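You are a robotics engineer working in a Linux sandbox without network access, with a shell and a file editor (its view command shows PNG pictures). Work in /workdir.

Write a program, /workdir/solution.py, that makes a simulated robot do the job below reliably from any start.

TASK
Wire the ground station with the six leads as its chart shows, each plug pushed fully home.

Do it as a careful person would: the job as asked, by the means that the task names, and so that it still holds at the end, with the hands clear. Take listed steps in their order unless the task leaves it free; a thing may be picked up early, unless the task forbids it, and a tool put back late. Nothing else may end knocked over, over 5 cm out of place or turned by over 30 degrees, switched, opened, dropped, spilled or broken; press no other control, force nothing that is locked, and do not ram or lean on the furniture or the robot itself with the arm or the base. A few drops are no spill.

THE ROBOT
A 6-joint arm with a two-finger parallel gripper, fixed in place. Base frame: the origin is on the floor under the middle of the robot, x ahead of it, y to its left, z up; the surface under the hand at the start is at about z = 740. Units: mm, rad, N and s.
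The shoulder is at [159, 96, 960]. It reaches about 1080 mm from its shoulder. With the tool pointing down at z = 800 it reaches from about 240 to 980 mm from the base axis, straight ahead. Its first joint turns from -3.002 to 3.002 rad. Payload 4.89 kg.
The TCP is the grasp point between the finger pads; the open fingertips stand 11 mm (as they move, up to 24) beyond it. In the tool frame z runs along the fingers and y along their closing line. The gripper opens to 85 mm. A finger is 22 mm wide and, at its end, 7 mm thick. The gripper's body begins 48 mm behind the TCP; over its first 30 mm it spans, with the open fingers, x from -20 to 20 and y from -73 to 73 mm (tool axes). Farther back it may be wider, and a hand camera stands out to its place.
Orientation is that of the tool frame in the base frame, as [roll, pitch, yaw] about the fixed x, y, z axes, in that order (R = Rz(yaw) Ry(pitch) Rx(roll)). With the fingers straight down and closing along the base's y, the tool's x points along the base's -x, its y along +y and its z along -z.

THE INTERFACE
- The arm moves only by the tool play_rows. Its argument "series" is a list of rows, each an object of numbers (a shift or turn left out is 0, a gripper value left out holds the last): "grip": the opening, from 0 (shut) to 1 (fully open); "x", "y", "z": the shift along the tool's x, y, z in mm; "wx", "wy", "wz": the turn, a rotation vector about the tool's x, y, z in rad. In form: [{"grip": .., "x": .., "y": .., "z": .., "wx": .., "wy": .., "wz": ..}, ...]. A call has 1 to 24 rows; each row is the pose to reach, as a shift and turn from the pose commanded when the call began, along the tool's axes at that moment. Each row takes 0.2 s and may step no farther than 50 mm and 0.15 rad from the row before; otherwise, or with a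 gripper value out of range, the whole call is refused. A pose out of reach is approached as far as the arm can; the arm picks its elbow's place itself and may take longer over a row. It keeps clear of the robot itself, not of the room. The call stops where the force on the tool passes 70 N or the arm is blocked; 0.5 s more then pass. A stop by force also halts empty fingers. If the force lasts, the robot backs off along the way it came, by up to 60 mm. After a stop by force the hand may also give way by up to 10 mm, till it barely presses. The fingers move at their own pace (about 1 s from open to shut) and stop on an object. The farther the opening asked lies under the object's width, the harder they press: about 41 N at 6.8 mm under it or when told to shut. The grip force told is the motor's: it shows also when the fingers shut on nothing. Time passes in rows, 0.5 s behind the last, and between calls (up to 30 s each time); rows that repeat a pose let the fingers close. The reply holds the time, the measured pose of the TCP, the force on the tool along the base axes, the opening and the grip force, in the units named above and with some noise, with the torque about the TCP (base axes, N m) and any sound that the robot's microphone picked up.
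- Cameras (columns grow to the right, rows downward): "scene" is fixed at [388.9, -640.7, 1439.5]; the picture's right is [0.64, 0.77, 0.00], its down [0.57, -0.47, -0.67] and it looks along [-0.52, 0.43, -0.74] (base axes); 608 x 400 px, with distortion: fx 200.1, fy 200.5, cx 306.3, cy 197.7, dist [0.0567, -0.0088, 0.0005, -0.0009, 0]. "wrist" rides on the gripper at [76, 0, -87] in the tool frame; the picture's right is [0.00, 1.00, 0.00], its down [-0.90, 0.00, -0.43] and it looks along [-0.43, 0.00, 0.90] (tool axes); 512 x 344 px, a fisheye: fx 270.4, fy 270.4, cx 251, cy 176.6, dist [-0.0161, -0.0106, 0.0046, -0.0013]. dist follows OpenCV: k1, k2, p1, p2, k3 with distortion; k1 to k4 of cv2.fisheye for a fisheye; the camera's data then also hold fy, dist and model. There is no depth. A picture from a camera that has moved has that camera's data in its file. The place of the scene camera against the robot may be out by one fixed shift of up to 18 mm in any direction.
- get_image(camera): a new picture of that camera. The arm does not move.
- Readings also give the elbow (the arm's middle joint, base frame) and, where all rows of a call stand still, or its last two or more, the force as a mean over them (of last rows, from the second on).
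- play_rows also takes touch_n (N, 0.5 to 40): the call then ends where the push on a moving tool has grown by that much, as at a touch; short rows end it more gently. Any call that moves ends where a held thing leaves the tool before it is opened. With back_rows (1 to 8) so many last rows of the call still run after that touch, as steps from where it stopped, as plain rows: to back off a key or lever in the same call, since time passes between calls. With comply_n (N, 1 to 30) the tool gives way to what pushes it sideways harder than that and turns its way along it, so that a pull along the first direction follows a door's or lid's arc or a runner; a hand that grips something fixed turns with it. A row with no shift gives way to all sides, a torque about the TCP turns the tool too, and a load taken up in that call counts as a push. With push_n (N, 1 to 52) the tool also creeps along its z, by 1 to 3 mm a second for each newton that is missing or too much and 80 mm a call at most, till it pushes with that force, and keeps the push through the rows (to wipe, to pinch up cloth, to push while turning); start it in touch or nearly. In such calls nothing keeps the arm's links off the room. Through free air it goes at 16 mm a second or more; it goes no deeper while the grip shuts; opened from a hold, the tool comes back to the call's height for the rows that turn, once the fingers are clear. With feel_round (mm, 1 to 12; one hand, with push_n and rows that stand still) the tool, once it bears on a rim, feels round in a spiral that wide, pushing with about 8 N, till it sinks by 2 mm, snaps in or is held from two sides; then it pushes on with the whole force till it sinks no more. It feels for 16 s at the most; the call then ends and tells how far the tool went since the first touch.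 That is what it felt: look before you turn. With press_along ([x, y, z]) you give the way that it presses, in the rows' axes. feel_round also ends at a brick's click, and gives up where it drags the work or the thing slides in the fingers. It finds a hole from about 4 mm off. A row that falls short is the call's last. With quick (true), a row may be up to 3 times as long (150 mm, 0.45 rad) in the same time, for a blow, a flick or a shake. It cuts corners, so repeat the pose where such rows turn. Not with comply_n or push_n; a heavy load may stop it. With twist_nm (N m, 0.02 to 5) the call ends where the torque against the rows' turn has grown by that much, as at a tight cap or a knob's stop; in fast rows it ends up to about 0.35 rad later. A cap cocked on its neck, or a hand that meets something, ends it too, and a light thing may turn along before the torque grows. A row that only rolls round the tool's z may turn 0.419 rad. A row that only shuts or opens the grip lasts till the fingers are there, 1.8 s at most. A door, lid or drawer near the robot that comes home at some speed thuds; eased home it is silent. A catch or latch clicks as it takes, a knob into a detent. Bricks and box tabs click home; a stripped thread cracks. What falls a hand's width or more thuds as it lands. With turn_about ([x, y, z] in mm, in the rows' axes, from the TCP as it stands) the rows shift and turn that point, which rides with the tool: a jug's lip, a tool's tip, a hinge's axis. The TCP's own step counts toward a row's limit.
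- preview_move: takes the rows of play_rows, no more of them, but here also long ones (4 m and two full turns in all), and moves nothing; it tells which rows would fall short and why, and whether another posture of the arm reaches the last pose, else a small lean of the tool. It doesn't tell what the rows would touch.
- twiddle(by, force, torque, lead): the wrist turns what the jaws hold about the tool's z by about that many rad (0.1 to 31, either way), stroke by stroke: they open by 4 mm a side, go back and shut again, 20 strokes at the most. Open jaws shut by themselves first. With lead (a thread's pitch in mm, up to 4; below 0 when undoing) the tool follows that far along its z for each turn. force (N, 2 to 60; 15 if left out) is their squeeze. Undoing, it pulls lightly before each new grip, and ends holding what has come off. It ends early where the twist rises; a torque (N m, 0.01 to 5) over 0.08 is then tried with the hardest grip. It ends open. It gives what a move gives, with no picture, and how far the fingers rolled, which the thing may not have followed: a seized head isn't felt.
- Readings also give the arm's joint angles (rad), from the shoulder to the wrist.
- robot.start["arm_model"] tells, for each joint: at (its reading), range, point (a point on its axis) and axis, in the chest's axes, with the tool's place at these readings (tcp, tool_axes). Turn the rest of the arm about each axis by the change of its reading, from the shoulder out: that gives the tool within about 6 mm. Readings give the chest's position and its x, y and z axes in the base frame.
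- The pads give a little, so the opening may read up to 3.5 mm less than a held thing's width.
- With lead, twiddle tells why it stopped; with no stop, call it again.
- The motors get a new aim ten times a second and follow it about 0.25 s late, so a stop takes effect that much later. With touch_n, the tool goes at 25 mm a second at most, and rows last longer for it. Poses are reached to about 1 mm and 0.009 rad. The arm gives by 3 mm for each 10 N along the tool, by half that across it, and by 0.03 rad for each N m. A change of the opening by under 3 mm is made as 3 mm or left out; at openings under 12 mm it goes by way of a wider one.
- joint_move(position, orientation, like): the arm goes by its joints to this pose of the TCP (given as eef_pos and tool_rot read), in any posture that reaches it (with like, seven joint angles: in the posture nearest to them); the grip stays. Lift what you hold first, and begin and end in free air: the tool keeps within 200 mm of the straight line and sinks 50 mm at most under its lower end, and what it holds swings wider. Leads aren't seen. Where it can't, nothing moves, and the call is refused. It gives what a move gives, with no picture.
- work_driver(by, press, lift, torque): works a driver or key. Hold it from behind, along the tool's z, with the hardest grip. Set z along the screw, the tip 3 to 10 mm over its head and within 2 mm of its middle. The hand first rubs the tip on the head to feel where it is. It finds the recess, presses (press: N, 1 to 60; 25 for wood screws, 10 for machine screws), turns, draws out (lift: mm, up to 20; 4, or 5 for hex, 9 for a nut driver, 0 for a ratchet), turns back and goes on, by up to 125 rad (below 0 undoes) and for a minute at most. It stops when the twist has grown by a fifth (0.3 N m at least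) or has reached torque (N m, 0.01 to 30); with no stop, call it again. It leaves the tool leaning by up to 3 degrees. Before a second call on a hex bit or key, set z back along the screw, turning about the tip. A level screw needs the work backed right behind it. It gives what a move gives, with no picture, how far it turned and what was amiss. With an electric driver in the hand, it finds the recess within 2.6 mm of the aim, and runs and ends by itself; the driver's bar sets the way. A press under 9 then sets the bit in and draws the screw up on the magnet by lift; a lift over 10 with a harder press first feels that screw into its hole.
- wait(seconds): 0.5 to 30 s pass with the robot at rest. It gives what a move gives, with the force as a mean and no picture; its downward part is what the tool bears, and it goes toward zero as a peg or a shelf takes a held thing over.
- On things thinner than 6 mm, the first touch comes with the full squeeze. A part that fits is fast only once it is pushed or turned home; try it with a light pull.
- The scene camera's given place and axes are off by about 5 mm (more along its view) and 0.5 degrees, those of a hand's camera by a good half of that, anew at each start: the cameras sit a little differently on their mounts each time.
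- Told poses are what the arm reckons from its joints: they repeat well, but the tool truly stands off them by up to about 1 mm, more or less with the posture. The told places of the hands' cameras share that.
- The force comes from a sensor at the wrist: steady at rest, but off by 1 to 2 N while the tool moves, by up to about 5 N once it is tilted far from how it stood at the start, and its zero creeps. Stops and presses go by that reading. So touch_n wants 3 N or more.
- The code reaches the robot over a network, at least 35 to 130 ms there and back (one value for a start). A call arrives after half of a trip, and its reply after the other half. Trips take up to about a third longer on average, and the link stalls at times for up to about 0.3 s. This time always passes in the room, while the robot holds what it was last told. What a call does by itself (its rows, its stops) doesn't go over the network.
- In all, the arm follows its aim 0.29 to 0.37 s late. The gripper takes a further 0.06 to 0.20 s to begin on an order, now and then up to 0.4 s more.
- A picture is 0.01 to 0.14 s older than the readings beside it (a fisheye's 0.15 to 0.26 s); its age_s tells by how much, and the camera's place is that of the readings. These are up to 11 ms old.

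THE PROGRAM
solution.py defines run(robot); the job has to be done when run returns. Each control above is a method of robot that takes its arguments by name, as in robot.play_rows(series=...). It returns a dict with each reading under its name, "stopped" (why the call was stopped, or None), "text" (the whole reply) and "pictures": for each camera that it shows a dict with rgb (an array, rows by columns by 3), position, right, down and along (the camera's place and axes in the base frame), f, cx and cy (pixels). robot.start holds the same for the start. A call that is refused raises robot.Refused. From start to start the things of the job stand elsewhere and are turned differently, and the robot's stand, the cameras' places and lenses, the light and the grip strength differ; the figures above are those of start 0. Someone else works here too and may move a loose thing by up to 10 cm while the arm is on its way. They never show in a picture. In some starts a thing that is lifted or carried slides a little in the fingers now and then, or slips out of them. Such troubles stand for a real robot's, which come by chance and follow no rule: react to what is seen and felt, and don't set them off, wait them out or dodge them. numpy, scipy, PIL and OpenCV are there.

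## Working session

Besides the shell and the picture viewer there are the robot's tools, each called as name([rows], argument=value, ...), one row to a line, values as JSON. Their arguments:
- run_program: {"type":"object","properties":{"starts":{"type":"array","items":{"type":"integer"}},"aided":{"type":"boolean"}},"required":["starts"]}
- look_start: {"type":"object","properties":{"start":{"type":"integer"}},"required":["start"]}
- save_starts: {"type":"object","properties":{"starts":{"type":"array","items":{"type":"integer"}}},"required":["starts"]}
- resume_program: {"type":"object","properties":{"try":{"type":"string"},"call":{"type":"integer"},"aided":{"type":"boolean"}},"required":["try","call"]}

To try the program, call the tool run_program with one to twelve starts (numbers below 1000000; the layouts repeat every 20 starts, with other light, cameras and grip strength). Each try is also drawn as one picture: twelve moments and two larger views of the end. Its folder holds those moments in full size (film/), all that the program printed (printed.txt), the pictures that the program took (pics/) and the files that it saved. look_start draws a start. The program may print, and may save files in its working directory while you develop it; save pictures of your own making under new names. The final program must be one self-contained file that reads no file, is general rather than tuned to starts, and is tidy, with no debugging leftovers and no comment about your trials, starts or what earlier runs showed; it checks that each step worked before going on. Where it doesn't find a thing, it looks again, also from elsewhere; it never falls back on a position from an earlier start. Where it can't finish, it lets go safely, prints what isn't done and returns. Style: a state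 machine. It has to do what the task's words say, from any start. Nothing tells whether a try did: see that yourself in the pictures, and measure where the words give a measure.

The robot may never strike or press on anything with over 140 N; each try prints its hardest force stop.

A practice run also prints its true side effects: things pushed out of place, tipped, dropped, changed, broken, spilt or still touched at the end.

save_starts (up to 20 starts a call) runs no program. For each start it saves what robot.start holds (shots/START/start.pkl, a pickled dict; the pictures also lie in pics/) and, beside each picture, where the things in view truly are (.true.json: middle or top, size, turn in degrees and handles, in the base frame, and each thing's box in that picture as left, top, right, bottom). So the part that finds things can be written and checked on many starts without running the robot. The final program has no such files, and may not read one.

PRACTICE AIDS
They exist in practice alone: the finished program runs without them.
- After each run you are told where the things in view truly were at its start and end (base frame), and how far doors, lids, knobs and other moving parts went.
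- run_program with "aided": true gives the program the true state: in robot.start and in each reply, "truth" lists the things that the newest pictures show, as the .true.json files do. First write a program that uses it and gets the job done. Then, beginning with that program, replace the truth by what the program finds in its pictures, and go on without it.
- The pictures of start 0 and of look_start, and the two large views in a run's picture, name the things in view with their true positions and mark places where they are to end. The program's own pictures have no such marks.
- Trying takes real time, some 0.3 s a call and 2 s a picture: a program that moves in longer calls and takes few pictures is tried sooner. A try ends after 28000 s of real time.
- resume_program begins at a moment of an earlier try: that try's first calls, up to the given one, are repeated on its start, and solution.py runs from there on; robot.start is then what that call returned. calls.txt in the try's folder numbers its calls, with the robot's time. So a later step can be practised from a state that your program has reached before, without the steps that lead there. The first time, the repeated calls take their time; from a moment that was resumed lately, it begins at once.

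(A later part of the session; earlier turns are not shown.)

```bash
cd /workdir && ls && wc -l src/* && cat dev/build.sh && cat src/p0_head.py src/p1_arm.py
```

```text
__pycache__
dev
old
pics
runs
shots
solution.py
src
start0
view
  142 src/p0_head.py
  223 src/p1_arm.py
   89 src/p2_station.py
  218 src/p3_plugs.py
  264 src/p4_plan.py
  362 src/p5_job.py
 1298 total
#!/bin/bash
# build.sh [final | checkpoint path]
cd /workdir
if [ "$1" = final ]; then cat src/p*.py | grep -v '# DEV$' > /tmp/s.py; python3 dev/tidy.py /tmp/s.py > solution.py
else (cat src/p*.py; echo; echo "RESUME = '${1:+/workdir/$1}'"; echo "DEV_DOUBTS = ${DOUBTS:-4}"; cat dev/devtail.py $EXTRA) > solution.py; fi
python3 -m py_compile solution.py && wc -l solution.py
"""Wire the ground station with its six leads.

The hand camera finds the station and is calibrated on its sockets. From then on all poses are
in the station frame: the origin is on the table under the modem's socket, x points to the back
of the station, y to its left and z up. Lengths are in mm, angles in rad, forces in N.
"""
import functools
import itertools
import math
import pickle  # DEV
from dataclasses import dataclass

import cv2
import numpy as np
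from scipy import ndimage
from scipy.optimize import least_squares
from scipy.spatial.transform import Rotation

X, Y, UP = np.eye(3)
RED, YELLOW, BLUE = "power", "video", "data"

# The station as it is built: each socket's place along the row and the lead it takes.
SOCKETS = {
    "MODEM USB": (0, BLUE),
    "RECEIVER 9V": (-72, RED),
    "RECEIVER OUT": (-108, YELLOW),
    "RECORDER USB": (-172, BLUE),
    "RECORDER IN": (-208, YELLOW),
    "RECORDER OUT": (-242, YELLOW),
    "RECORDER 5V": (-276, RED),
    "POWER 9V": (-336, RED),
    "POWER 5V": (-370, RED),
    "POWER 12V": (-404, RED),
    "MONITOR IN": (-476, YELLOW),
    "MONITOR 12V": (-518, RED),
}
# The chart, in working order: the data lead needs the most room, and the long links arch over others.
CHART = [
    ("MODEM USB", "RECORDER USB"),
    ("MONITOR 12V", "POWER 12V"),
    ("POWER 5V", "RECORDER 5V"),
    ("RECORDER IN", "RECEIVER OUT"),
    ("POWER 9V", "RECEIVER 9V"),
    ("MONITOR IN", "RECORDER OUT"),
]
UNITS = [  # from y, to y, colour
    (-25, 25, (175, 160, 140)),
    (-131, -49, (50, 75, 130)),
    (-299, -149, (105, 95, 95)),
    (-425, -315, (85, 130, 85)),
    (-557, -441, (70, 62, 60)),
]
PAINT = {RED: (200, 60, 50), YELLOW: (220, 180, 60), BLUE: (55, 85, 160)}
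WOOD = (190, 145, 95)
TABLE_Z = 740.0  # in the base frame, roughly
SOCKET_Z = 43.0
UNIT_FRONT, UNIT_BACK = -25.0, 39.0

# A plug, from its shoulder: the pin ahead of it, the body and the strain relief behind it.
BODY, RELIEF, CORD = 26.0, 11.0, 3.5
WIDTH = {RED: 12.0, YELLOW: 12.0, BLUE: 16.0}
THICKNESS = {RED: 12.0, YELLOW: 12.0, BLUE: 8.0}
PIN = {RED: 9.0, YELLOW: 14.0, BLUE: 9.0}
PAIR_GAP = 44.0  # between the two plugs of a lead as it is laid out

FULL_OPENING = 85.0
FINGER_END, FINGER_HALF = 24.2, 11.0
CAMERA_AT = np.array([76.0, 0.0, -87.0])
CAMERA_AIM = np.array([-0.33, 0.0, 0.944])  # the middle of the view above the fingers
HALF_TURN = np.diag([-1.0, -1.0, 1.0])


# ---------------------------------------------------------------- geometry

def norm(v):
    return float(np.linalg.norm(v))


def unit(v):
    return np.asarray(v, float) / norm(v)


def turn(vector):
    """The matrix of a rotation vector."""
    return cv2.Rodrigues(np.asarray(vector, float))[0]


def turn_vector(matrix):
    return Rotation.from_matrix(matrix).as_rotvec()


def swing(a, b):
    """The least rotation vector that takes direction a to direction b."""
    axis = np.cross(a, b)
    return axis * math.atan2(norm(axis), a @ b) / max(norm(axis), 1e-9)


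def wrap(angle):
    return (angle + math.pi) % math.tau - math.pi


def toward(heading):
    return np.array([math.cos(heading), math.sin(heading), 0.0])


def heading_of(v):
    return math.atan2(v[1], v[0])


def tool_frame(heading, tilt):
    """Fingers down and tilted toward the heading, with the camera on the side behind them."""
    y = np.cross(UP, toward(heading))
    z = toward(heading) * math.sin(tilt) - UP * math.cos(tilt)
    return np.column_stack([np.cross(y, z), y, z])


def grid(origin, a, b, along_a, along_b):
    return origin + np.asarray(along_a)[:, None, None] * a + np.asarray(along_b)[None, :, None] * b


def socket_at(name):
    return np.array([0.0, SOCKETS[name][0], SOCKET_Z])


def seat_of(name):
    """The middle of a plug that is home in the socket."""
    return socket_at(name) + UP * BODY / 2


def look_pose(target, rot, distance):
    """The tool's place from which, turned by rot, the camera sees the target at that distance."""
    return target - rot @ (CAMERA_AIM * distance + CAMERA_AT), rot


def hand_sections(opening):
    """Cross-sections (z, half x, inner y, outer y) of one finger and its links, tip first."""
    half = opening / 2
    end = FINGER_END - 13 * (opening / FULL_OPENING) ** 2
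    return [(end, 11, half, half + 7), (end - 37, 11, half, half + 15),
            (end - 45, 18, half - 4, half + 24), (-48, 20, 0, 60 + half * 0.3), (-78, 20, 0, 62)]


# ---------------------------------------------------------------- camera

class View:
    """A picture, with its lens and the camera's pose in the working frame."""

    def __init__(self, picture, frame, mount=np.zeros(6), hand=None):
        origin, axes = frame
        rot = np.column_stack([picture["right"], picture["down"], picture["along"]])
        self.rgb = picture["rgb"]
        self.pos = (picture["position"] + rot @ mount[:3] - origin) @ axes
        self.rot = axes.T @ rot @ turn(mount[3:] / 100)
        self.focal = np.array([picture["f"], picture["fy"]])
        self.centre = np.array([picture["cx"], picture["cy"]])
        self.fisheye = picture["model"] == "fisheye"
        self.dist = np.r_[picture["dist"][:4 if self.fisheye else 2][::-1], 1.0]
        self.hand = hand
        self.colours = None

    def project(self, points):
        q = (points - self.pos) @ self.rot
        r = np.hypot(q[..., 0], q[..., 1]) + 1e-9
        angle = np.arctan2(r, q[..., 2]) if self.fisheye else r / np.maximum(q[..., 2], 1)
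        scale = angle * np.polyval(self.dist, np.minimum(angle, 1.8) ** 2) / r
        return q[..., :2] * scale[..., None] * self.focal + self.centre

    def ray(self, pixels):
        """The directions in which the hand camera sees these pixels."""
        m = (pixels - self.centre) / self.focal
        angle = bent = np.hypot(m[..., 0], m[..., 1]) + 1e-9
        for _ in range(5):
            angle = bent / np.polyval(self.dist, angle ** 2)
        side = m * (np.sin(angle) / bent)[..., None]
        return np.concatenate([side, np.cos(angle)[..., None]], -1) @ self.rot.T

    def at_height(self, pixels, z):
        ray = self.ray(pixels)
        return self.pos + ray * ((z - self.pos[2]) / ray[..., 2])[..., None]

    def sample(self, image, points):
        """The image's values where a 2-d array of points is seen; zero outside the picture."""
        return cv2.remap(image, self.project(points).astype(np.float32), None, cv2.INTER_LINEAR)


# ---------------------------------------------------------------- arm

class Kinematics:
    """The arm's joints, from the model that the robot gives, in the working frame."""

    def __init__(self, start, frame):
        model = start["arm_model"]
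        chest = frame[1].T @ np.array(start["chest axes"]).T
        offset = (start["chest position"] - frame[0]) @ frame[1]
        self.joints = [i for i, axis in enumerate(model["axis"]) if np.any(axis)]
        self.zero = np.array(model["at"])[self.joints]
        self.limits = np.array(model["range"])[self.joints]
        self.points = np.array(model["point"])[self.joints] @ chest.T + offset
        self.axes = np.array([unit(model["axis"][i]) for i in self.joints]) @ chest.T
        self.tcp = chest @ model["tcp"] + offset
        self.tool = chest @ np.array(model["tool_axes"]).T

    def forward(self, q):
        """The tool's position and axes, and each joint's point and axis."""
        rot, shift, points, axes = np.eye(3), np.zeros(3), [], []
        for point, axis, angle in zip(self.points, self.axes, q - self.zero):
            points.append(rot @ point + shift)
            axes.append(rot @ axis)
            rot = rot @ turn(axis * angle)
            shift = points[-1] - rot @ point
        return rot @ self.tcp + shift, rot @ self.tool, np.array(points), np.array(axes)

    def follow(self, q, pos, rot):
        """The joint angles near q that reach the pose, whatever their limits, or None."""
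        for _ in range(40):
            p, r, points, axes = self.forward(q)
            error = np.r_[(pos - p) / 300, cv2.Rodrigues(rot @ r.T)[0].ravel()]
            if np.abs(error).max() < 2e-3:
                return q
            jacobian = np.vstack([np.cross(axes, p - points).T / 300, axes.T])
            step = jacobian.T @ np.linalg.solve(jacobian @ jacobian.T + 1e-3 * np.eye(6), error)
            q = q + step * min(1, 0.4 / np.abs(step).max())
        return None

    def bearing(self, pos):
        return heading_of(pos - self.points[0])

    def solve(self, pos, rot):
        """The joint angles that reach the pose in the arm's usual posture, or None."""
        q = self.zero.copy()
        q[0] += wrap(self.bearing(pos) - self.bearing(self.tcp))
        r = self.forward(q)[1]
        q = self.follow(q, pos, turn(swing(r[:, 2], rot[:, 2])) @ r)
        if q is not None:
            roll = self.forward(q)[1].T @ rot
            q[5] = wrap(q[5] + math.atan2(roll[1, 0], roll[0, 0]))
        return q

    def allows(self, q, margin=0.03):
        return (q is not None and np.all(q > self.limits[:, 0] + margin)
                and np.all(q < self.limits[:, 1] - margin))

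    def raised(self, pose, pos):
        """The tool at pos with its fingers down, and its last joint about as it is at the pose."""
        q = self.solve(*pose)
        rot = turn(swing(pose[1][:, 2], -UP)) @ pose[1]
        q = q if q is None else self.follow(q, pos, rot)
        return pos, rot if q is None else self.forward(np.r_[q[:5], np.clip(q[5], -2.9, 2.9)])[1]

    def through(self, corners, step=40):
        """Poses on straight lines through the corners, turning as the joints would, or None."""
        angles = [self.solve(*corner) for corner in corners]
        if angles[0] is None or not all(self.allows(q, 0.01) for q in angles[1:]):
            return None
        poses = [corners[0]]
        for (a, q0), (b, q1) in itertools.pairwise(zip(corners, angles)):
            n = max(1, math.ceil(norm(b[0] - a[0]) / step), math.ceil(norm(q1[3:] - q0[3:]) / 0.12))
            for f in np.arange(1, n + 1) / n:
                rot = self.forward(q0 + (q1 - q0) * f)[1] if f < 1 else b[1]
                poses += between(poses[-1], (a[0] + (b[0] - a[0]) * f, rot), step + 1, 0.148)
        return poses[1:]


class Blocked(Exception):
    """A move through free air did not arrive."""


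def between(a, b, step, angle=0.13):
    """Evenly spaced poses on the straight way from pose a (left out) to pose b."""
    spin = turn_vector(b[1] @ a[1].T)
    n = max(1, math.ceil(norm(b[0] - a[0]) / step), math.ceil(norm(spin) / angle))
    return [(a[0] + (b[0] - a[0]) * k / n, turn(spin * k / n) @ a[1]) for k in range(1, n + 1)]


class Arm:
    """Moves the tool through poses (position, axes) of the working frame."""

    def __init__(self, robot):
        self.robot = robot
        self.reply = robot.start
        self.mount = np.zeros(6)
        self.use_frame(np.zeros(3), np.eye(3))

    def use_frame(self, origin, axes):
        self.frame = (origin, axes)
        self.kin = Kinematics(self.robot.start, self.frame)
        self.read(self.reply)
        self.aim = self.pose

    def read(self, reply):
        origin, axes = self.frame
        self.reply = reply
        self.pose = ((reply["eef_pos"] - origin) @ axes,
                     axes.T @ Rotation.from_euler("xyz", reply["tool_rot"]).as_matrix())
        self.force = np.array(reply.get("mean force") or reply["contact_force"]) @ axes
        self.opening = reply["gripper_width"]
        self.q = np.array(reply["joint angles"])[self.kin.joints]

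    def rows(self, poses, opening=None):
        pos, rot = self.aim
        rows, last = [], np.zeros(3)
        for p, r in poses:
            spin = turn_vector(rot.T @ r)
            last = min(spin, spin * (1 - math.tau / max(norm(spin), 1e-9)), key=lambda s: norm(s - last))
            values = np.r_[(p - pos) @ rot, last].tolist()
            rows.append(dict(zip(("x", "y", "z", "wx", "wy", "wz"), values)))
            if opening is not None:
                rows[-1]["grip"] = float(opening / FULL_OPENING)
        return rows

    def play(self, poses, opening=None, **options):
        """One call of the robot. Returns why it was stopped, or None."""
        self.read(self.robot.play_rows(series=self.rows(poses, opening), **options))
        self.aim = self.pose if self.reply["stopped"] else poses[-1]
        return self.reply["stopped"]

    def move(self, poses, opening=None, rest=2, **options):
        """Follow the poses through free air and come to rest at the last."""
        poses = poses + [poses[-1]] * rest
        for i in range(0, len(poses), 20):
            stopped = self.play(poses[i:i + 20], opening, **options)
            missed = (norm(self.aim[0] - self.pose[0]) > 8
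                      or norm(turn_vector(self.aim[1].T @ self.pose[1])) > 0.06)
            if stopped or missed:
                self.aim = self.pose
                raise Blocked(stopped or "the arm fell short")
        self.aim = self.pose

    def reaches(self, poses):
        """Whether the robot can follow these poses without meeting itself or a joint's stop."""
        keep = np.unique(np.linspace(0, len(poses) - 1, 24).round().astype(int))
        try:
            reply = self.robot.preview_move(series=self.rows([poses[i] for i in keep]))
        except self.robot.Refused:
            return False
        if not reply["text"].startswith("every row is in reach"):  # DEV
            print("     preview", self.aim[0].round(), "->", poses[-1][0].round(), self.q.round(2), poses[keep[int(reply["text"].split("(row ")[1].split(":")[0]) - 1]][0].round(), reply["text"][:400].split("(row")[1], file=open("preview.txt", "a"))  # DEV
        return reply["text"].startswith("every row is in reach")

    def overhead(self, goal):
        """Corners from here to the goal by way of the travelling height."""
        ends = [self.kin.raised(pose, np.r_[pose[0][:2], TRAVEL_Z]) for pose in (self.aim, goal)
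                if pose[0][2] < TRAVEL_Z - 30]
        return ends + [goal]

    def go(self, corners, opening=None, step=45, **options):
        """Travel through the corners if the arm can; tells whether it did."""
        way = self.kin.through([self.aim] + corners, step)
        if way is None or not self.reaches(way):
            return False
        self.move(way, opening, **options)
        return True

    def picture(self):
        reply = self.robot.get_image(camera="wrist")
        self.truth = reply.get("truth")  # DEV
        return reply["pictures"]["wrist"]

    def view(self):
        picture = self.picture()
        view = View(picture, self.frame, self.mount, (self.pose, self.opening))
        view.truth, view.frame = self.truth, self.frame  # DEV
        return view
```

```bash
cd /workdir && cat src/p2_station.py
```

```text
# ---------------------------------------------------------------- finding the station

CALIBRATION = [  # where along the row to look, the tool's tilts to try, its roll, the camera's distance
    (-150, (-0.2, 0, 0.2), 0, 235), (-370, (-0.2, 0, 0.2), 0, 235),
    (-400, (0.55, 0.4), 0, 240), (-120, (0.55, 0.4), 0, 240),
    (-200, (0.4,), 1.4, 240), (-280, (0.7, 0.55), 2.6, 230),
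]


def lab(rgb):
    return cv2.cvtColor(rgb.astype(np.float32) / 255, cv2.COLOR_RGB2Lab)


def station_frame(modem, heading):
    return modem - UP * SOCKET_Z, turn(UP * heading)


def find_station(view, middle):
    """Match the row of units around that place: (score, the modem's socket, heading)."""
    cell = 3.0
    xs, ys = np.arange(-36, 48, cell), np.arange(-570, 36, cell)
    x, y = np.meshgrid(xs, ys, indexing="ij")
    model = np.full(x.shape + (3,), WOOD, np.uint8)
    for low, high, colour in UNITS:
        model[(y > low) & (y < high) & (x > UNIT_FRONT) & (x < UNIT_BACK)] = colour
    for place, kind in SOCKETS.values():
        model[np.hypot(x, y - place) < 7.5] = PAINT[kind]
    model, image = (cv2.GaussianBlur(lab(i) * np.float32([0.4, 1, 1]), (0, 0), 1) for i in (model, view.rgb))
    middle = np.r_[middle[:2], TABLE_Z + SOCKET_Z]
    span = np.arange(-660, 660, cell)

    def match(heading):
        a, b = toward(heading), toward(heading + math.pi / 2)
        scores = cv2.matchTemplate(view.sample(image, grid(middle, a, b, span, span)), model,
                                   cv2.TM_CCOEFF_NORMED)
        _, score, _, (j, i) = cv2.minMaxLoc(scores)
        return score, middle + (span[i] - xs[0]) * a + (span[j] - ys[0]) * b, heading

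    rough = max(map(match, np.radians(np.arange(0, 360, 5))), key=lambda m: m[0])[2]
    return max(map(match, rough + np.radians(np.arange(-3, 3.1, 0.5))), key=lambda m: m[0])


def find_ring(view, image, name, reach):
    """The pixel at the middle of an empty socket's coloured ring, or None."""
    cell, kind, place = 0.25, SOCKETS[name][1], socket_at(name)
    inside = np.all(np.abs(view.project(place) - view.centre) < view.centre - 20)
    if not inside or unit(view.pos - place)[2] < 0.45:
        return None
    x, y = np.abs(np.mgrid[-12:12.1:cell, -12:12.1:cell])
    if kind == BLUE:
        ring = (x < 6.3) & (y < 10) & ~((x < 3.3) & (y < 7))
    else:
        ring = (np.hypot(x, y) < 7.5) & (np.hypot(x, y) > 3.9)
    channel = image @ np.float32({RED: (0, 1, 0), YELLOW: (0.5, 0, 1), BLUE: (0, 0, -1)}[kind])
    span = np.arange(-12 - reach, 12.1 + reach, cell)
    scores = cv2.matchTemplate(view.sample(channel, grid(place, X, Y, span, span)),
                               cv2.GaussianBlur(ring.astype(np.float32), (0, 0), 0.8 / cell),
                               cv2.TM_CCOEFF_NORMED)
    _, score, _, (j, i) = cv2.minMaxLoc(scores)
    if score < 0.72 or min(i, j) == 0 or max(i, j) == len(scores) - 1:
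        return None
    di, dj = ((a - c) / (a - 2 * b + c) / 2 for a, b, c in (scores[i - 1:i + 2, j], scores[i, j - 1:j + 2]))
    return view.project(place + np.array([(i + di) * cell - reach, (j + dj) * cell - reach, 0]))


def calibrate(pictures, frame):
    """Fit the station's frame and the camera's mount to the rings in the pictures, or give None."""
    def unpack(x):
        return (frame[0] + x[:3], turn(UP * x[3] / 100) @ frame[1]), x[4:]

    def errors(x, rings):
        views = [View(picture, *unpack(x)) for picture in pictures]
        return np.concatenate([views[k].project(place) - pixel for k, place, pixel in rings]
                              + [x[4:7] / 10, x[7:] / 2])

    x = np.zeros(10)
    for reach in (10, 3):
        rings = []
        for k, picture in enumerate(pictures):
            view, image = View(picture, *unpack(x)), lab(picture["rgb"])
            found = [(k, socket_at(name), find_ring(view, image, name, reach)) for name in SOCKETS]
            rings += [ring for ring in found if ring[2] is not None]
        if len(rings) < 15:
            return None
        fit = least_squares(errors, x, args=(rings,), loss="soft_l1", f_scale=0.5)
        x = fit.x
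    return unpack(x) if np.median(np.abs(fit.fun)) < 0.5 else None
```

```bash
cd /workdir && cat src/p3_plugs.py
```

```text
# ---------------------------------------------------------------- finding the plugs

SHADE = {RED: 0.4, YELLOW: 1.3, BLUE: 0.6}  # a plug's shaded sides show less colour, so it looks this much higher


@dataclass
class Plug:
    """The middle of a plug's body and its axes: toward the pin, across the width, across the thickness."""
    kind: str
    pos: np.ndarray
    rot: np.ndarray
    match: float = 0.0

    @property
    def axis(self):
        return self.rot[:, 0]

    def along(self, distance):
        return self.pos + self.axis * distance

    def __repr__(self):  # DEV
        return "%s(%.1f %.1f %.1f h%.0f t%.0f r%.0f m%.2f)" % (self.kind[0], *self.pos, math.degrees(heading_of(self.axis)), math.degrees(math.asin(-self.axis[2])), math.degrees(math.atan(self.rot[2, 1] / self.rot[2, 2])), self.match)  # DEV


def plug_axes(heading, dip=0.0, roll=0.0):
    return turn(UP * heading) @ turn(Y * dip) @ turn(X * roll)


def unhidden(view):
    """1 where a picture shows the room, 0 on the fingers and in the lens's dark corners."""
    (pos, rot), opening = view.hand
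    mask = np.zeros(view.rgb.shape[:2], np.uint8)
    cv2.circle(mask, view.centre.astype(int).tolist(), 268, 1, -1)
    for side in (-1, 1):
        rings = [np.array([[x * half, y * side, z] for x in (-1, 0, 1) for y in (inner - 1, outer + 1)])
                 for z, half, inner, outer in hand_sections(opening)]
        for pair in itertools.pairwise(rings):
            outline = view.project(np.vstack(pair) @ rot.T + pos).astype(np.int32)
            cv2.fillConvexPoly(mask, cv2.convexHull(outline), 0)
    return cv2.erode(mask, np.ones((7, 7), np.uint8)).astype(np.float32)


def colours(view):
    """For each kind of lead, how much of each pixel has its colour, judged against the wood."""
    if view.colours is None:
        rgb = cv2.GaussianBlur(view.rgb.astype(np.float32), (0, 0), 0.6)
        log = np.log(rgb + 12)
        a, b = log[..., 0] - log[..., 1], log[..., 1] - log[..., 2]
        wood = (rgb[..., 0] > 80) & (rgb[..., 0] < 245) & (a > 0.08) & (a < 0.34) & (b > 0.17) & (b < 0.45)
        a0, b0 = (np.median(a[wood]), np.median(b[wood])) if wood.sum() > 3000 else (0.2, 0.3)
        a, b = a - a0, b - b0
        lit = np.clip((rgb - 20) / 25, 0, 1)
        burnt = np.clip((rgb - 238) / 10, 0, 1)
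        green = cv2.dilate(np.minimum(-0.22 - a, b + 0.25).clip(0) * (1 - burnt[..., 0]), np.ones((5, 5), np.uint8))
        yellow = b - 1.5 * np.maximum(a, -0.16 * (1 - burnt[..., 0])) - 3 * green
        yellow = (yellow - 0.07) * (1 + burnt[..., 0])
        around = cv2.medianBlur(view.rgb, 41).astype(np.float32)
        shine = np.maximum((185 - rgb[..., 2]) / 25, (243 - around[..., 1]) / 8 * (around[..., 0] > 220) * (rgb[..., 2] < 240))
        yellow = np.maximum(yellow, 0.35 * np.clip((rgb[..., 1] - 248) / 4, 0, 1) * shine.clip(0, 1))
        signals = {RED: ((a - 0.5 * b.clip(0) - 0.1) * lit[..., 0], 0.25),
                   YELLOW: (yellow * lit[..., 0], 0.19),
                   BLUE: ((-a - b - 0.5) * lit[..., 2], 0.25)}
        view.colours = {}
        for kind, (signal, faint) in signals.items():
            peak = cv2.dilate(signal, np.ones((5, 5), np.uint8))
            view.colours[kind] = np.clip(signal / np.clip(peak, faint, 2.2 * faint), 0, 1).astype(np.float32)
        view.open = unhidden(view)
    return view.colours


def seen(views, kind, points):
    """Per view, the lead's colour at a 2-d array of points; NaN where the view doesn't show them."""
    values = [view.sample(colours(view)[kind], points) for view in views]
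    return np.array([np.where(view.sample(view.open, points) > 0.99, value, np.nan)
                     for view, value in zip(views, values)])


def outline_gap(kind, pos, rot, origins, rays):
    """By how much each ray misses the coloured part of a plug (below 0: it hits)."""
    r = rays @ rot
    o = (origins - pos) @ rot
    slant = np.abs(r)
    across = np.sqrt(np.maximum(1 - r * r, 1e-4))
    gaps = []
    body = np.array([BODY, WIDTH[kind] - 0.6, THICKNESS[kind] - 0.6]) / 2
    for middle, half, rounding in ((0, body - 2, 2), (-BODY / 2 - 2, (2, 0, 0), 3.4), (-BODY / 2 - 10, (7, 0, 0), 2.2)):
        reach = slant @ np.array([[0, half[2], half[1]], [half[2], 0, half[0]], [half[1], half[0], 0]])
        gap = (np.abs(np.cross(o - X * middle, r)) - reach) / across
        gaps.append(gap.max(1) - rounding)
    return np.min(gaps, 0)


class Outline:
    """The pixels round a place in several views, to which the outline of a plug is fitted."""

    def __init__(self, views, kind, place, in_hand=False):
        self.kind, parts = kind, []
        for view in views:
            image, distance = colours(view)[kind], norm(place - view.pos)
            size = distance / view.focal[0]
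            span = np.arange(-30 / size, 30 / size, 1 if in_hand else max(1, round(0.9 / size))).round()
            pixels = (view.project(place).round() + np.dstack(np.meshgrid(span, span))).reshape(-1, 2)
            pixels = pixels[np.all((pixels >= 0) & (pixels < image.shape[::-1]), 1)]
            column, row = pixels.astype(int).T
            keep = (view.open[row, column] > 0) | in_hand
            shown = view.sample(view.open, grid(place, X, Y, (-7, 0, 7), (-7, 0, 7))).mean()
            if in_hand or shown > 0.8 and distance < 520:
                n = keep.sum()
                parts.append((np.tile(view.pos, (n, 1)), view.ray(pixels[keep]), image[row, column][keep],
                              np.full(n, 0.25 + 0.4 * size), np.full(n, len(parts))))
        self.views = len(parts)
        if parts:
            self.origins, self.rays, self.values, self.blur, self.index = map(np.concatenate, zip(*parts))

    def gap(self, pos, rot, keep=slice(None)):
        return outline_gap(self.kind, pos, rot, self.origins[keep], self.rays[keep])

    def match(self, pos, rot, keep=slice(None)):
        """The colour inside the outline less that just outside it: 1 is a perfect match."""
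        gap, values, index = self.gap(pos, rot, keep), self.values[keep], self.index[keep]
        inside, outside = (np.bincount(index, values * zone, self.views) / (np.bincount(index, zone, self.views) + 1)
                           for zone in (gap < -0.4, (gap > 1) & (gap < 4.5)))
        return float(np.mean(np.sort(inside - outside)[self.views > 2:]))

    def fit(self, pos, rot, free=np.eye(6)):
        """Shift and turn a plug, in the ways that the rows of free allow, till its outline fits."""
        def place(x):
            x = x @ free
            return pos + x[:3], turn(x[3:] / 12) @ rot

        def errors(x):
            cover = 0.5 - 0.5 * np.tanh(self.gap(*place(x), keep) / (2 * blur))
            return np.r_[cover - self.values[keep], 0.1 * x]

        for reach, soft in ((8, 1.0), (4, 0.0)):
            keep = np.flatnonzero(self.gap(pos, rot) < reach)
            blur = self.blur[keep] + soft
            pos, rot = place(least_squares(errors, np.zeros(len(free)), loss="soft_l1", f_scale=0.3,
                                           ftol=1e-3, max_nfev=12).x)
        return Plug(self.kind, pos, rot, self.match(pos, rot))

    def search(self, place):
        """The plug that best explains the pixels, however it is turned."""
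        rough = slice(None, None, 5)
        turns = [plug_axes(heading, dip) for dip in (-0.5, 0, 0.5, 1.0, 1.45)
                 for heading in np.arange(0, math.tau, math.tau / 16)]
        rot = max(turns, key=lambda r: self.match(place, r, rough))
        best = self.fit(place, rot)
        others = [best.rot @ HALF_TURN, best.rot @ turn(X * (math.pi / 2 if self.kind == BLUE else math.pi / 4))]
        return max([best] + [self.fit(best.pos, r) for r in others], key=lambda plug: plug.match)


def thick_places(views, kind):
    """Points in space where several views show a patch of the colour that is thicker than a cord."""
    heights = np.arange(5.0, 120, 3)
    places = []
    for view in views:
        thick = cv2.distanceTransform((colours(view)[kind] * view.open > 0.5).astype(np.uint8), cv2.DIST_L2, 5)
        ridge = cv2.GaussianBlur(thick, (0, 0), 2.5)
        rows, columns = np.nonzero((ridge == cv2.dilate(ridge, np.ones((9, 9), np.uint8))) & (thick > 2))
        for row, column in zip(rows, columns):
            ray = view.ray(np.array([column, row], float))
            line = view.pos + ray * ((heights - view.pos[2]) / ray[2])[:, None]
            distance = norm(line[0] - view.pos)
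            if ray[2] > -0.3 or distance > 520 or not 3.6 < thick[row, column] * distance / view.focal[0] < 15:
                continue
            patch = line[:, None] + np.array([[0, 0, 0], [3, 0, 0], [-3, 0, 0], [0, 3, 0], [0, -3, 0]])
            others = np.ma.masked_invalid(seen([v for v in views if v is not view], kind, patch).mean(2))
            scores = (others.mean(0) - 0.15 / np.maximum(others.count(0), 1)).filled(0) - heights * 0.002
            scores[~may_hold_plug(line)] = 0
            if scores.max() > 0.4:
                places.append((scores.max(), line[scores.argmax()]))
    return [place for _, place in sorted(places, key=lambda p: -p[0])]


def may_hold_plug(points):
    """Whether these points lie on the bench, outside the units and not right on a socket."""
    x, y, z = points.T
    in_unit = (x > UNIT_FRONT - 2) & (x < UNIT_BACK + 2) & (y > UNITS[-1][0]) & (y < UNITS[0][1]) & (z < SOCKET_Z + 2)
    behind = (x > 30) & (z > 60) | (x > 75) & (y > -560)
    return (x > -380) & (x < 200) & (y > -800) & (y < 130) & ~in_unit & ~behind


def settle(outline, plug):
    """Refit a plug that is all but flat on the table as lying there; else allow for its shaded sides."""
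    on_edge = plug.kind == BLUE and abs(plug.rot[2, 1]) > 0.7
    height = (WIDTH if on_edge else THICKNESS)[plug.kind] / 2
    plug = Plug(plug.kind, plug.pos - UP * SHADE[plug.kind], plug.rot, plug.match)
    if plug.pos[2] > height + 1.8 or not -0.05 < plug.axis[2] < 0.14:
        return plug
    rot = plug_axes(heading_of(plug.axis), 0, on_edge * math.pi / 2)
    flat = outline.fit(np.r_[plug.pos[:2], height], rot, np.eye(6)[[0, 1, 5]])
    return flat if flat.match > plug.match - 0.06 else plug


def overlap(a, b):
    return np.all(np.abs((a.pos - b.pos) @ b.rot) < (BODY - 2, 8, 14))


def find_plugs(views, kind, near=None):
    """The plugs of a kind that the views show, best match first."""
    plugs, tried = [], []
    for place in thick_places(views, kind):
        if near is not None and norm(place - near) > 45:
            continue
        if any(norm(place - plug.pos) < 15 for plug in plugs) or any(norm(place - p) < 6 for p in tried):
            continue
        tried.append(place)
        outline = Outline(views, kind, place)
        if outline.views < 2:
            continue
        plug = settle(outline, outline.search(place))
        if plug.match > 0.55 and plug.pos[2] > 0 and may_hold_plug(np.array([plug.along(-10), plug.along(10)])).all():
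            plugs.append(plug)
    plugs.sort(key=lambda plug: -plug.match)
    return [plug for i, plug in enumerate(plugs) if not any(overlap(plug, other) for other in plugs[:i])]
```

```bash
cd /workdir && cat src/p4_plan.py
```

```text
# ---------------------------------------------------------------- planning

FIXTURES = [  # boxes (low corner, high corner) that the hand keeps out of
    ((-900, -1500, -100), (900, 900, 0)),                                  # table
    ((-38, -572, 0), (52, 38, 7)),                                         # board
    ((UNIT_FRONT, UNITS[-1][0], 0), (UNIT_BACK, UNITS[0][1], SOCKET_Z)),   # units
    ((40, -128, 0), (78, 10, 120)),                                        # aerials
    ((35, -560, 0), (72, -438, 118)),                                      # screen
    ((80, -540, 0), (400, 10, 100)),                                       # chart
    ((105, -540, 0), (400, 10, 200)),
    ((135, -540, 0), (400, 10, 300)),
    ((330, -1500, 0), (900, 900, 900)),                                    # wall
]
PICK_GAP, RELEASE_GAP = 16.0, 9.0  # how much wider than the plug the fingers open
TRAVEL_Z = 280.0  # above the loops of the leads
HANG_Z = 390.0    # a lead that is held this high hangs free
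LIFT = 35.0


@functools.cache
def hand_points(opening):
    """Points of the hand in the tool frame, each with the room that it needs."""
    points = []
    for near, far in itertools.pairwise(np.array(hand_sections(opening))):
        for z, x, inner, outer in np.linspace(near, far, 4, endpoint=False):
            room = 0.5 + min(5, 0.12 * (FINGER_END - z))
            points += [(x * a, y * b, z, room) for a in (-1, 0, 1) for b in (-1, 1)
                       for y in np.linspace(inner, outer, 2 if z > -15 else 4)]
    points += [(0, 0, z, 46) for z in range(-110, -220, -25)]
    points += [(0, 0, -242, 66), (82, 0, -100, 30), (55, 0, -112, 16)]
    points += [(-48, y, z, 14) for y in (-12, 12) for z in (-82, -108)]
    return np.array(points)


def clearance(points, room, boxes):
    low, high = boxes[:, 0, None], boxes[:, 1, None]
    outside = np.maximum(low - points, points - high)
    return (np.linalg.norm(outside.clip(0), axis=-1) + outside.max(-1).clip(None, 0)).min(0) - room


@dataclass
class Grasp:
    """A pose of the tool on a plug, and the plug as it then sits in the tool frame."""
    pose: tuple
    held: Plug
    width: float
    cost: float = 0.0


@dataclass
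class Plan:
    """How a plug is taken and carried: to a socket, with the tool turned by lean, or to a spot on the table."""
    grasp: Grasp
    corners: list
    cost: float
    lean: float = None
    spot: Plug = None


def shifted(pose, shift):
    return pose[0] + shift, pose[1]


def tool_for(held, pos, rot):
    """The tool's pose that puts the held plug at pos, turned by rot."""
    tool = rot @ held.rot.T
    return pos - tool @ held.pos, tool


def over_socket(held, name, lean, height):
    """The tool's pose, pointing toward the heading lean, with the pin's tip at that height over the socket."""
    return tool_for(held, seat_of(name) + UP * (height + PIN[held.kind]), plug_axes(lean + math.pi, math.pi / 2))


def approach_of(pose):
    """The way in to a grasp: a pose to look from, one just over the plug, and the grasp."""
    return [shifted(pose, UP * 20 - pose[1][:, 2] * 80), shifted(pose, UP * 12 - pose[1][:, 2] * 10), pose]


def withdrawal(pose):
    """The way out from a seated plug: back along the fingers, then toward the front."""
    first = shifted(pose, UP * 8 - pose[1][:, 2] * 40)
    return [first, shifted(first, UP * 15 - X * 40)]


def make_grasp(plug, slope, skew=0.0, roll=0.0, camera_ahead=True, floor=0.0):
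    """Fingers at that slope to the plug, from behind it; the plug turns by skew and roll as they shut."""
    dip = math.asin(np.clip(-plug.axis[2], -1, 1))
    rot = plug_axes(heading_of(plug.axis), dip) @ turn(UP * skew) @ turn(X * roll)
    on_edge = plug.kind == BLUE and abs(plug.rot[:, 1] @ rot[:, 2]) > 0.6
    width, height = (THICKNESS[BLUE], WIDTH[BLUE]) if on_edge else (WIDTH[plug.kind], THICKNESS[plug.kind])
    tool = rot @ turn(Y * (slope - math.pi / 2)) @ np.diag([1.0, -1, -1])
    side = 1 if slope < math.pi / 2 else -1
    back = side * min(2.5 + 2 * FINGER_HALF * math.sin(slope) - BODY / 2, 11)
    pos = plug.pos - rot[:, 0] * back - rot[:, 2] * max(height / 2, 6) - tool @ [-side * FINGER_HALF, 0, FINGER_END]
    lowest = (pos[2] + tool[2, 2] * FINGER_END - abs(tool[2, 0]) * FINGER_HALF
              - abs(tool[2, 1]) * ((width + PICK_GAP) / 2 + 7))
    pos = pos + rot[:, 2] * max(0, floor + 1 - lowest) / max(rot[2, 2], 0.5)
    if not camera_ahead:
        tool = tool @ HALF_TURN
    held = Plug(plug.kind, (plug.pos - pos) @ tool, tool.T @ rot)
    depth = (plug.pos - pos - tool @ [-side * FINGER_HALF * (1 if camera_ahead else -1), 0, FINGER_END]) @ rot[:, 2]
    return Grasp((pos, tool), held, width, 0.7 * max(0, 4 - depth) + 20 * (depth < -2.5))


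class Planner:
    """Chooses grasps and paths that keep the hand and wrist clear of the station."""

    def __init__(self, arm, plugged, views, plugs):
        self.arm, self.kin, self.views, self.plugs = arm, arm.kin, views, plugs
        standing = [(socket_at(name) - (7, 8, 0), socket_at(name) + (7, 8, BODY + RELIEF)) for name in plugged]
        self.boxes = np.array(FIXTURES + standing, float)

    def hand_fits(self, poses, opening):
        hand = hand_points(opening)
        return all(clearance(hand[:, :3] @ rot.T + pos, hand[:, 3], self.boxes).min() >= 0 for pos, rot in poses)

    def arm_fits(self, poses):
        """Whether the joints can follow the poses, with the wrist clear."""
        q = self.kin.solve(*poses[0])
        for pose in poses:
            q = q if q is None else self.kin.follow(q, *pose)
            if not self.kin.allows(q) or clearance(self.kin.forward(q)[2][3:5], 62, self.boxes).min() < 0:
                return False
        return True

    def allows(self, grasp, corners):
        """Whether the plug can be fetched and carried through the corners, as the robot itself judges too."""
        way_in = approach_of(grasp.pose)
        path = self.kin.through([grasp.pose] + corners, 25)
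        if path is None or not self.hand_fits(path[2::2], grasp.width) or not self.arm_fits(way_in + path[::2]):
            return False
        travel = self.kin.through([self.arm.aim] + self.arm.overhead(way_in[0]))
        return travel is not None and self.arm.reaches(travel[::6] + way_in * 3 + path[::2] + path[-1:])

    def clutter(self, points):
        """How much of these points on the table is covered by leads."""
        return float(sum(np.ma.masked_invalid(seen(self.views, kind, points)).min(0).filled(0).mean()
                         for kind in PAINT))

    def in_the_way(self, plug, skew):
        """How much of other leads lies where the fingers come down and shut."""
        rot = plug_axes(heading_of(plug.axis) + skew)
        side = WIDTH[plug.kind] / 2 + np.arange(3.5, PICK_GAP / 2 + 9, 1.5)
        points = grid(np.r_[plug.pos[:2], CORD / 2], rot[:, 0], rot[:, 1], np.arange(-17, 9, 2.0), np.r_[-side, side])
        others = [other for other in self.plugs if norm(other.pos - plug.pos) > 8]
        return self.clutter(points) + sum(np.linalg.norm(points - other.pos, axis=-1).min() < 11 for other in others)

    def grasps(self, plug, slopes, sides, rng):
        """The grasps with room for the hand, about the best first. Chance varies them from try to try."""
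        skews = {skew: self.in_the_way(plug, skew) for skew in (0, 0.07, -0.07, 0.15, -0.15, 0.3, -0.3)}
        options = [(abs(slope - slopes[0]) * 4 + abs(skew) * 5 + abs(roll) * 7 + 12 * skews[skew] + rng(),
                    slope, skew, roll, ahead)
                   for slope in slopes for skew in skews for roll in (0, 0.15, -0.15, 0.35, -0.35) for ahead in sides]
        for cost, slope, skew, roll, ahead in sorted(options):
            for floor in (CORD - 0.7, 7, SOCKET_Z) if skews[skew] > 0.04 else (0, CORD, 7, SOCKET_Z):
                grasp = make_grasp(plug, slope, skew, roll, ahead, floor)
                if grasp.cost < 20 and self.hand_fits(approach_of(grasp.pose)[::-1], grasp.width + PICK_GAP):
                    if self.arm_fits(approach_of(grasp.pose)):
                        grasp.cost += cost
                        yield grasp
                    break

    def leans(self, grasp, name, other):
        """The headings, best first, from which the hand can push the plug into the socket and get away."""
        if grasp.held.kind != BLUE:
            leans = (0, 0.2, -0.2, 0.4, -0.4, 0.7, -0.7)
        elif grasp.width == WIDTH[BLUE]:
            leans = (0,)
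        else:
            leans = np.array([1, -1]) * math.copysign(math.pi / 2, SOCKETS[other][0] - SOCKETS[name][0])
        for lean in leans:
            down = [over_socket(grasp.held, name, lean, height) for height in (12, -PIN[grasp.held.kind])]
            down += withdrawal(down[-1])
            if self.hand_fits(down, grasp.width + RELEASE_GAP) and self.arm_fits(down):
                yield lean

    def way_to_socket(self, held, name, lean):
        """The last corners of every carry: in from the front, which pushes the loops of other leads back."""
        hover = over_socket(held, name, lean, 12)
        return [shifted(hover, UP * 14 - X * 55), hover]

    def landing(self, plug, name, way):
        """Where along the row a hanging lead is let down, so that its free plug lies clear of other leads."""
        others = sorted((other for other in self.plugs if norm(other.pos - plug.pos) > 8),
                        key=lambda other: norm(other.pos - plug.pos) + 500 * (other.kind != plug.kind))[1:]
        lines = np.array([other.along(d) for other in others for d in range(20, -180, -20)] + [UP * 999])

        def cost(y):
            gaps = np.linalg.norm(lines - (-170, y - way * 60, 0), axis=1)
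            return np.exp(-(gaps / 45) ** 2).sum() + ((y - SOCKETS[name][0]) / 70) ** 2 + max(0, y - way * 60 + 90) / 10
        return min(SOCKETS[name][0] + np.arange(-100, 101, 10), key=cost)

    def hangs(self, plug, start, name, other):
        """Ways to lift a whole lead till it hangs, and to let it down with its free plug well out in front."""
        way = 1 if SOCKETS[other][0] < SOCKETS[name][0] else -1
        y = self.landing(plug, name, way)
        top = self.kin.raised(start, np.array([np.clip(start[0][0], -170, -130), min(start[0][1], -40), HANG_Z]))
        for x, tilt in ((-180, 0.6), (-165, 0.35), (-135, 0.2)):
            rot = tool_frame(self.kin.bearing(np.array([x, y, 0])), tilt)
            yield [top, (np.array([x, y, HANG_Z]), rot @ turn(UP * 1.6 * way)),
                   (np.array([x + 15, y, 210]), rot @ turn(UP * self.arm.variant * way))]

    def swings(self, start, name, lean):
        """Ways to turn the free plug of a lead upright, within the reach of its cord."""
        y = (start[0][1] + SOCKETS[name][0]) / 2
        for x, tilt in ((-125, 0.5), (-100, 0.25)):
            yield [(np.array([x, y, 115]), tool_frame(lean * 0.7, tilt))]

    def direct(self, plug, name, other, anchored, rng):
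        """The plan to take a plug to its socket at one go, or None. anchored: its other end is in."""
        tried = 0
        for grasp in itertools.islice(self.grasps(plug, np.radians([54, 49, 58, 44, 38, 32]), (True,), rng), 60):
            lifted = shifted(grasp.pose, UP * LIFT)
            for lean in itertools.islice(self.leans(grasp, name, other), 2):
                for way in self.swings(lifted, name, lean) if anchored else self.hangs(plug, lifted, name, other):
                    corners = [lifted] + way + self.way_to_socket(grasp.held, name, lean)
                    if self.allows(grasp, corners):
                        return Plan(grasp, corners, grasp.cost + 0.3 * lean ** 2, lean=lean)
                    tried += 1
            if tried > 40:
                break
        return None

    def spots(self, plug, anchor):
        """Free places on the table, best first, from which a plug can be taken to a socket."""
        spots = []
        for x, dy, heading in itertools.product((-110, -145, -180), range(-120, 121, 30), np.arange(-8, 8) * math.pi / 8):
            y = np.clip((plug.pos if anchor is None else anchor)[1] + dy, -640, -30)
            spot = Plug(plug.kind, np.array([x, y, THICKNESS[plug.kind] / 2]), plug_axes(heading))
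            cost = norm(spot.pos - plug.pos) / 80 + abs(wrap(heading - heading_of(plug.axis)))
            if anchor is not None:
                away = (spot.pos - anchor) * (1, 1, 0)
                cost += abs(norm(away) - 190) / 25 + 2.5 * abs(wrap(heading - heading_of(away)))
            if norm(spot.pos - plug.pos) > 30 or spot.axis @ plug.axis < 0.8:
                spots.append((cost, spot))

        def crowding(spot):
            points = grid(spot.pos * (1, 1, 0.4), spot.axis, spot.rot[:, 1], np.arange(-40, 30, 3.0), np.arange(-24, 25, 3.0))
            return 15 * self.clutter(points)
        spots = sorted(spots, key=lambda s: s[0])[:60]
        return [spot for _, spot in sorted(spots, key=lambda s: s[0] + crowding(s[1]))]

    def way_to_spot(self, held, start, spot):
        """Corners from start over to where the held plug lies just above the spot."""
        pos, rot = tool_for(held, spot.pos, spot.rot)
        lowest = pos[2] + rot[2, 2] * FINGER_END - abs(rot[2, 0]) * FINGER_HALF
        end = (pos + UP * max(1.5, 2 - lowest), rot)
        return [shifted(start, UP * LIFT), shifted(end, UP * max(LIFT, start[0][2] - end[0][2])), end]

    def restage(self, plug, anchor, rng):
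        """The plan to lay a plug down where it is easier to take, or None."""
        slopes = np.radians([80, 65, 52, 100, 115, 130, 40])
        grasps = list(itertools.islice(self.grasps(plug, slopes, (True, False), rng), 8))
        for spot in self.spots(plug, anchor)[:25 * bool(grasps)]:
            again = make_grasp(spot, 0.9)
            if self.hand_fits(approach_of(again.pose), 30) and self.allows(again, [shifted(again.pose, UP * LIFT)]):
                for grasp in grasps:
                    corners = self.way_to_spot(grasp.held, grasp.pose, spot)
                    if self.allows(grasp, corners):
                        return Plan(grasp, corners, grasp.cost + 8, spot=spot)
        return None
```

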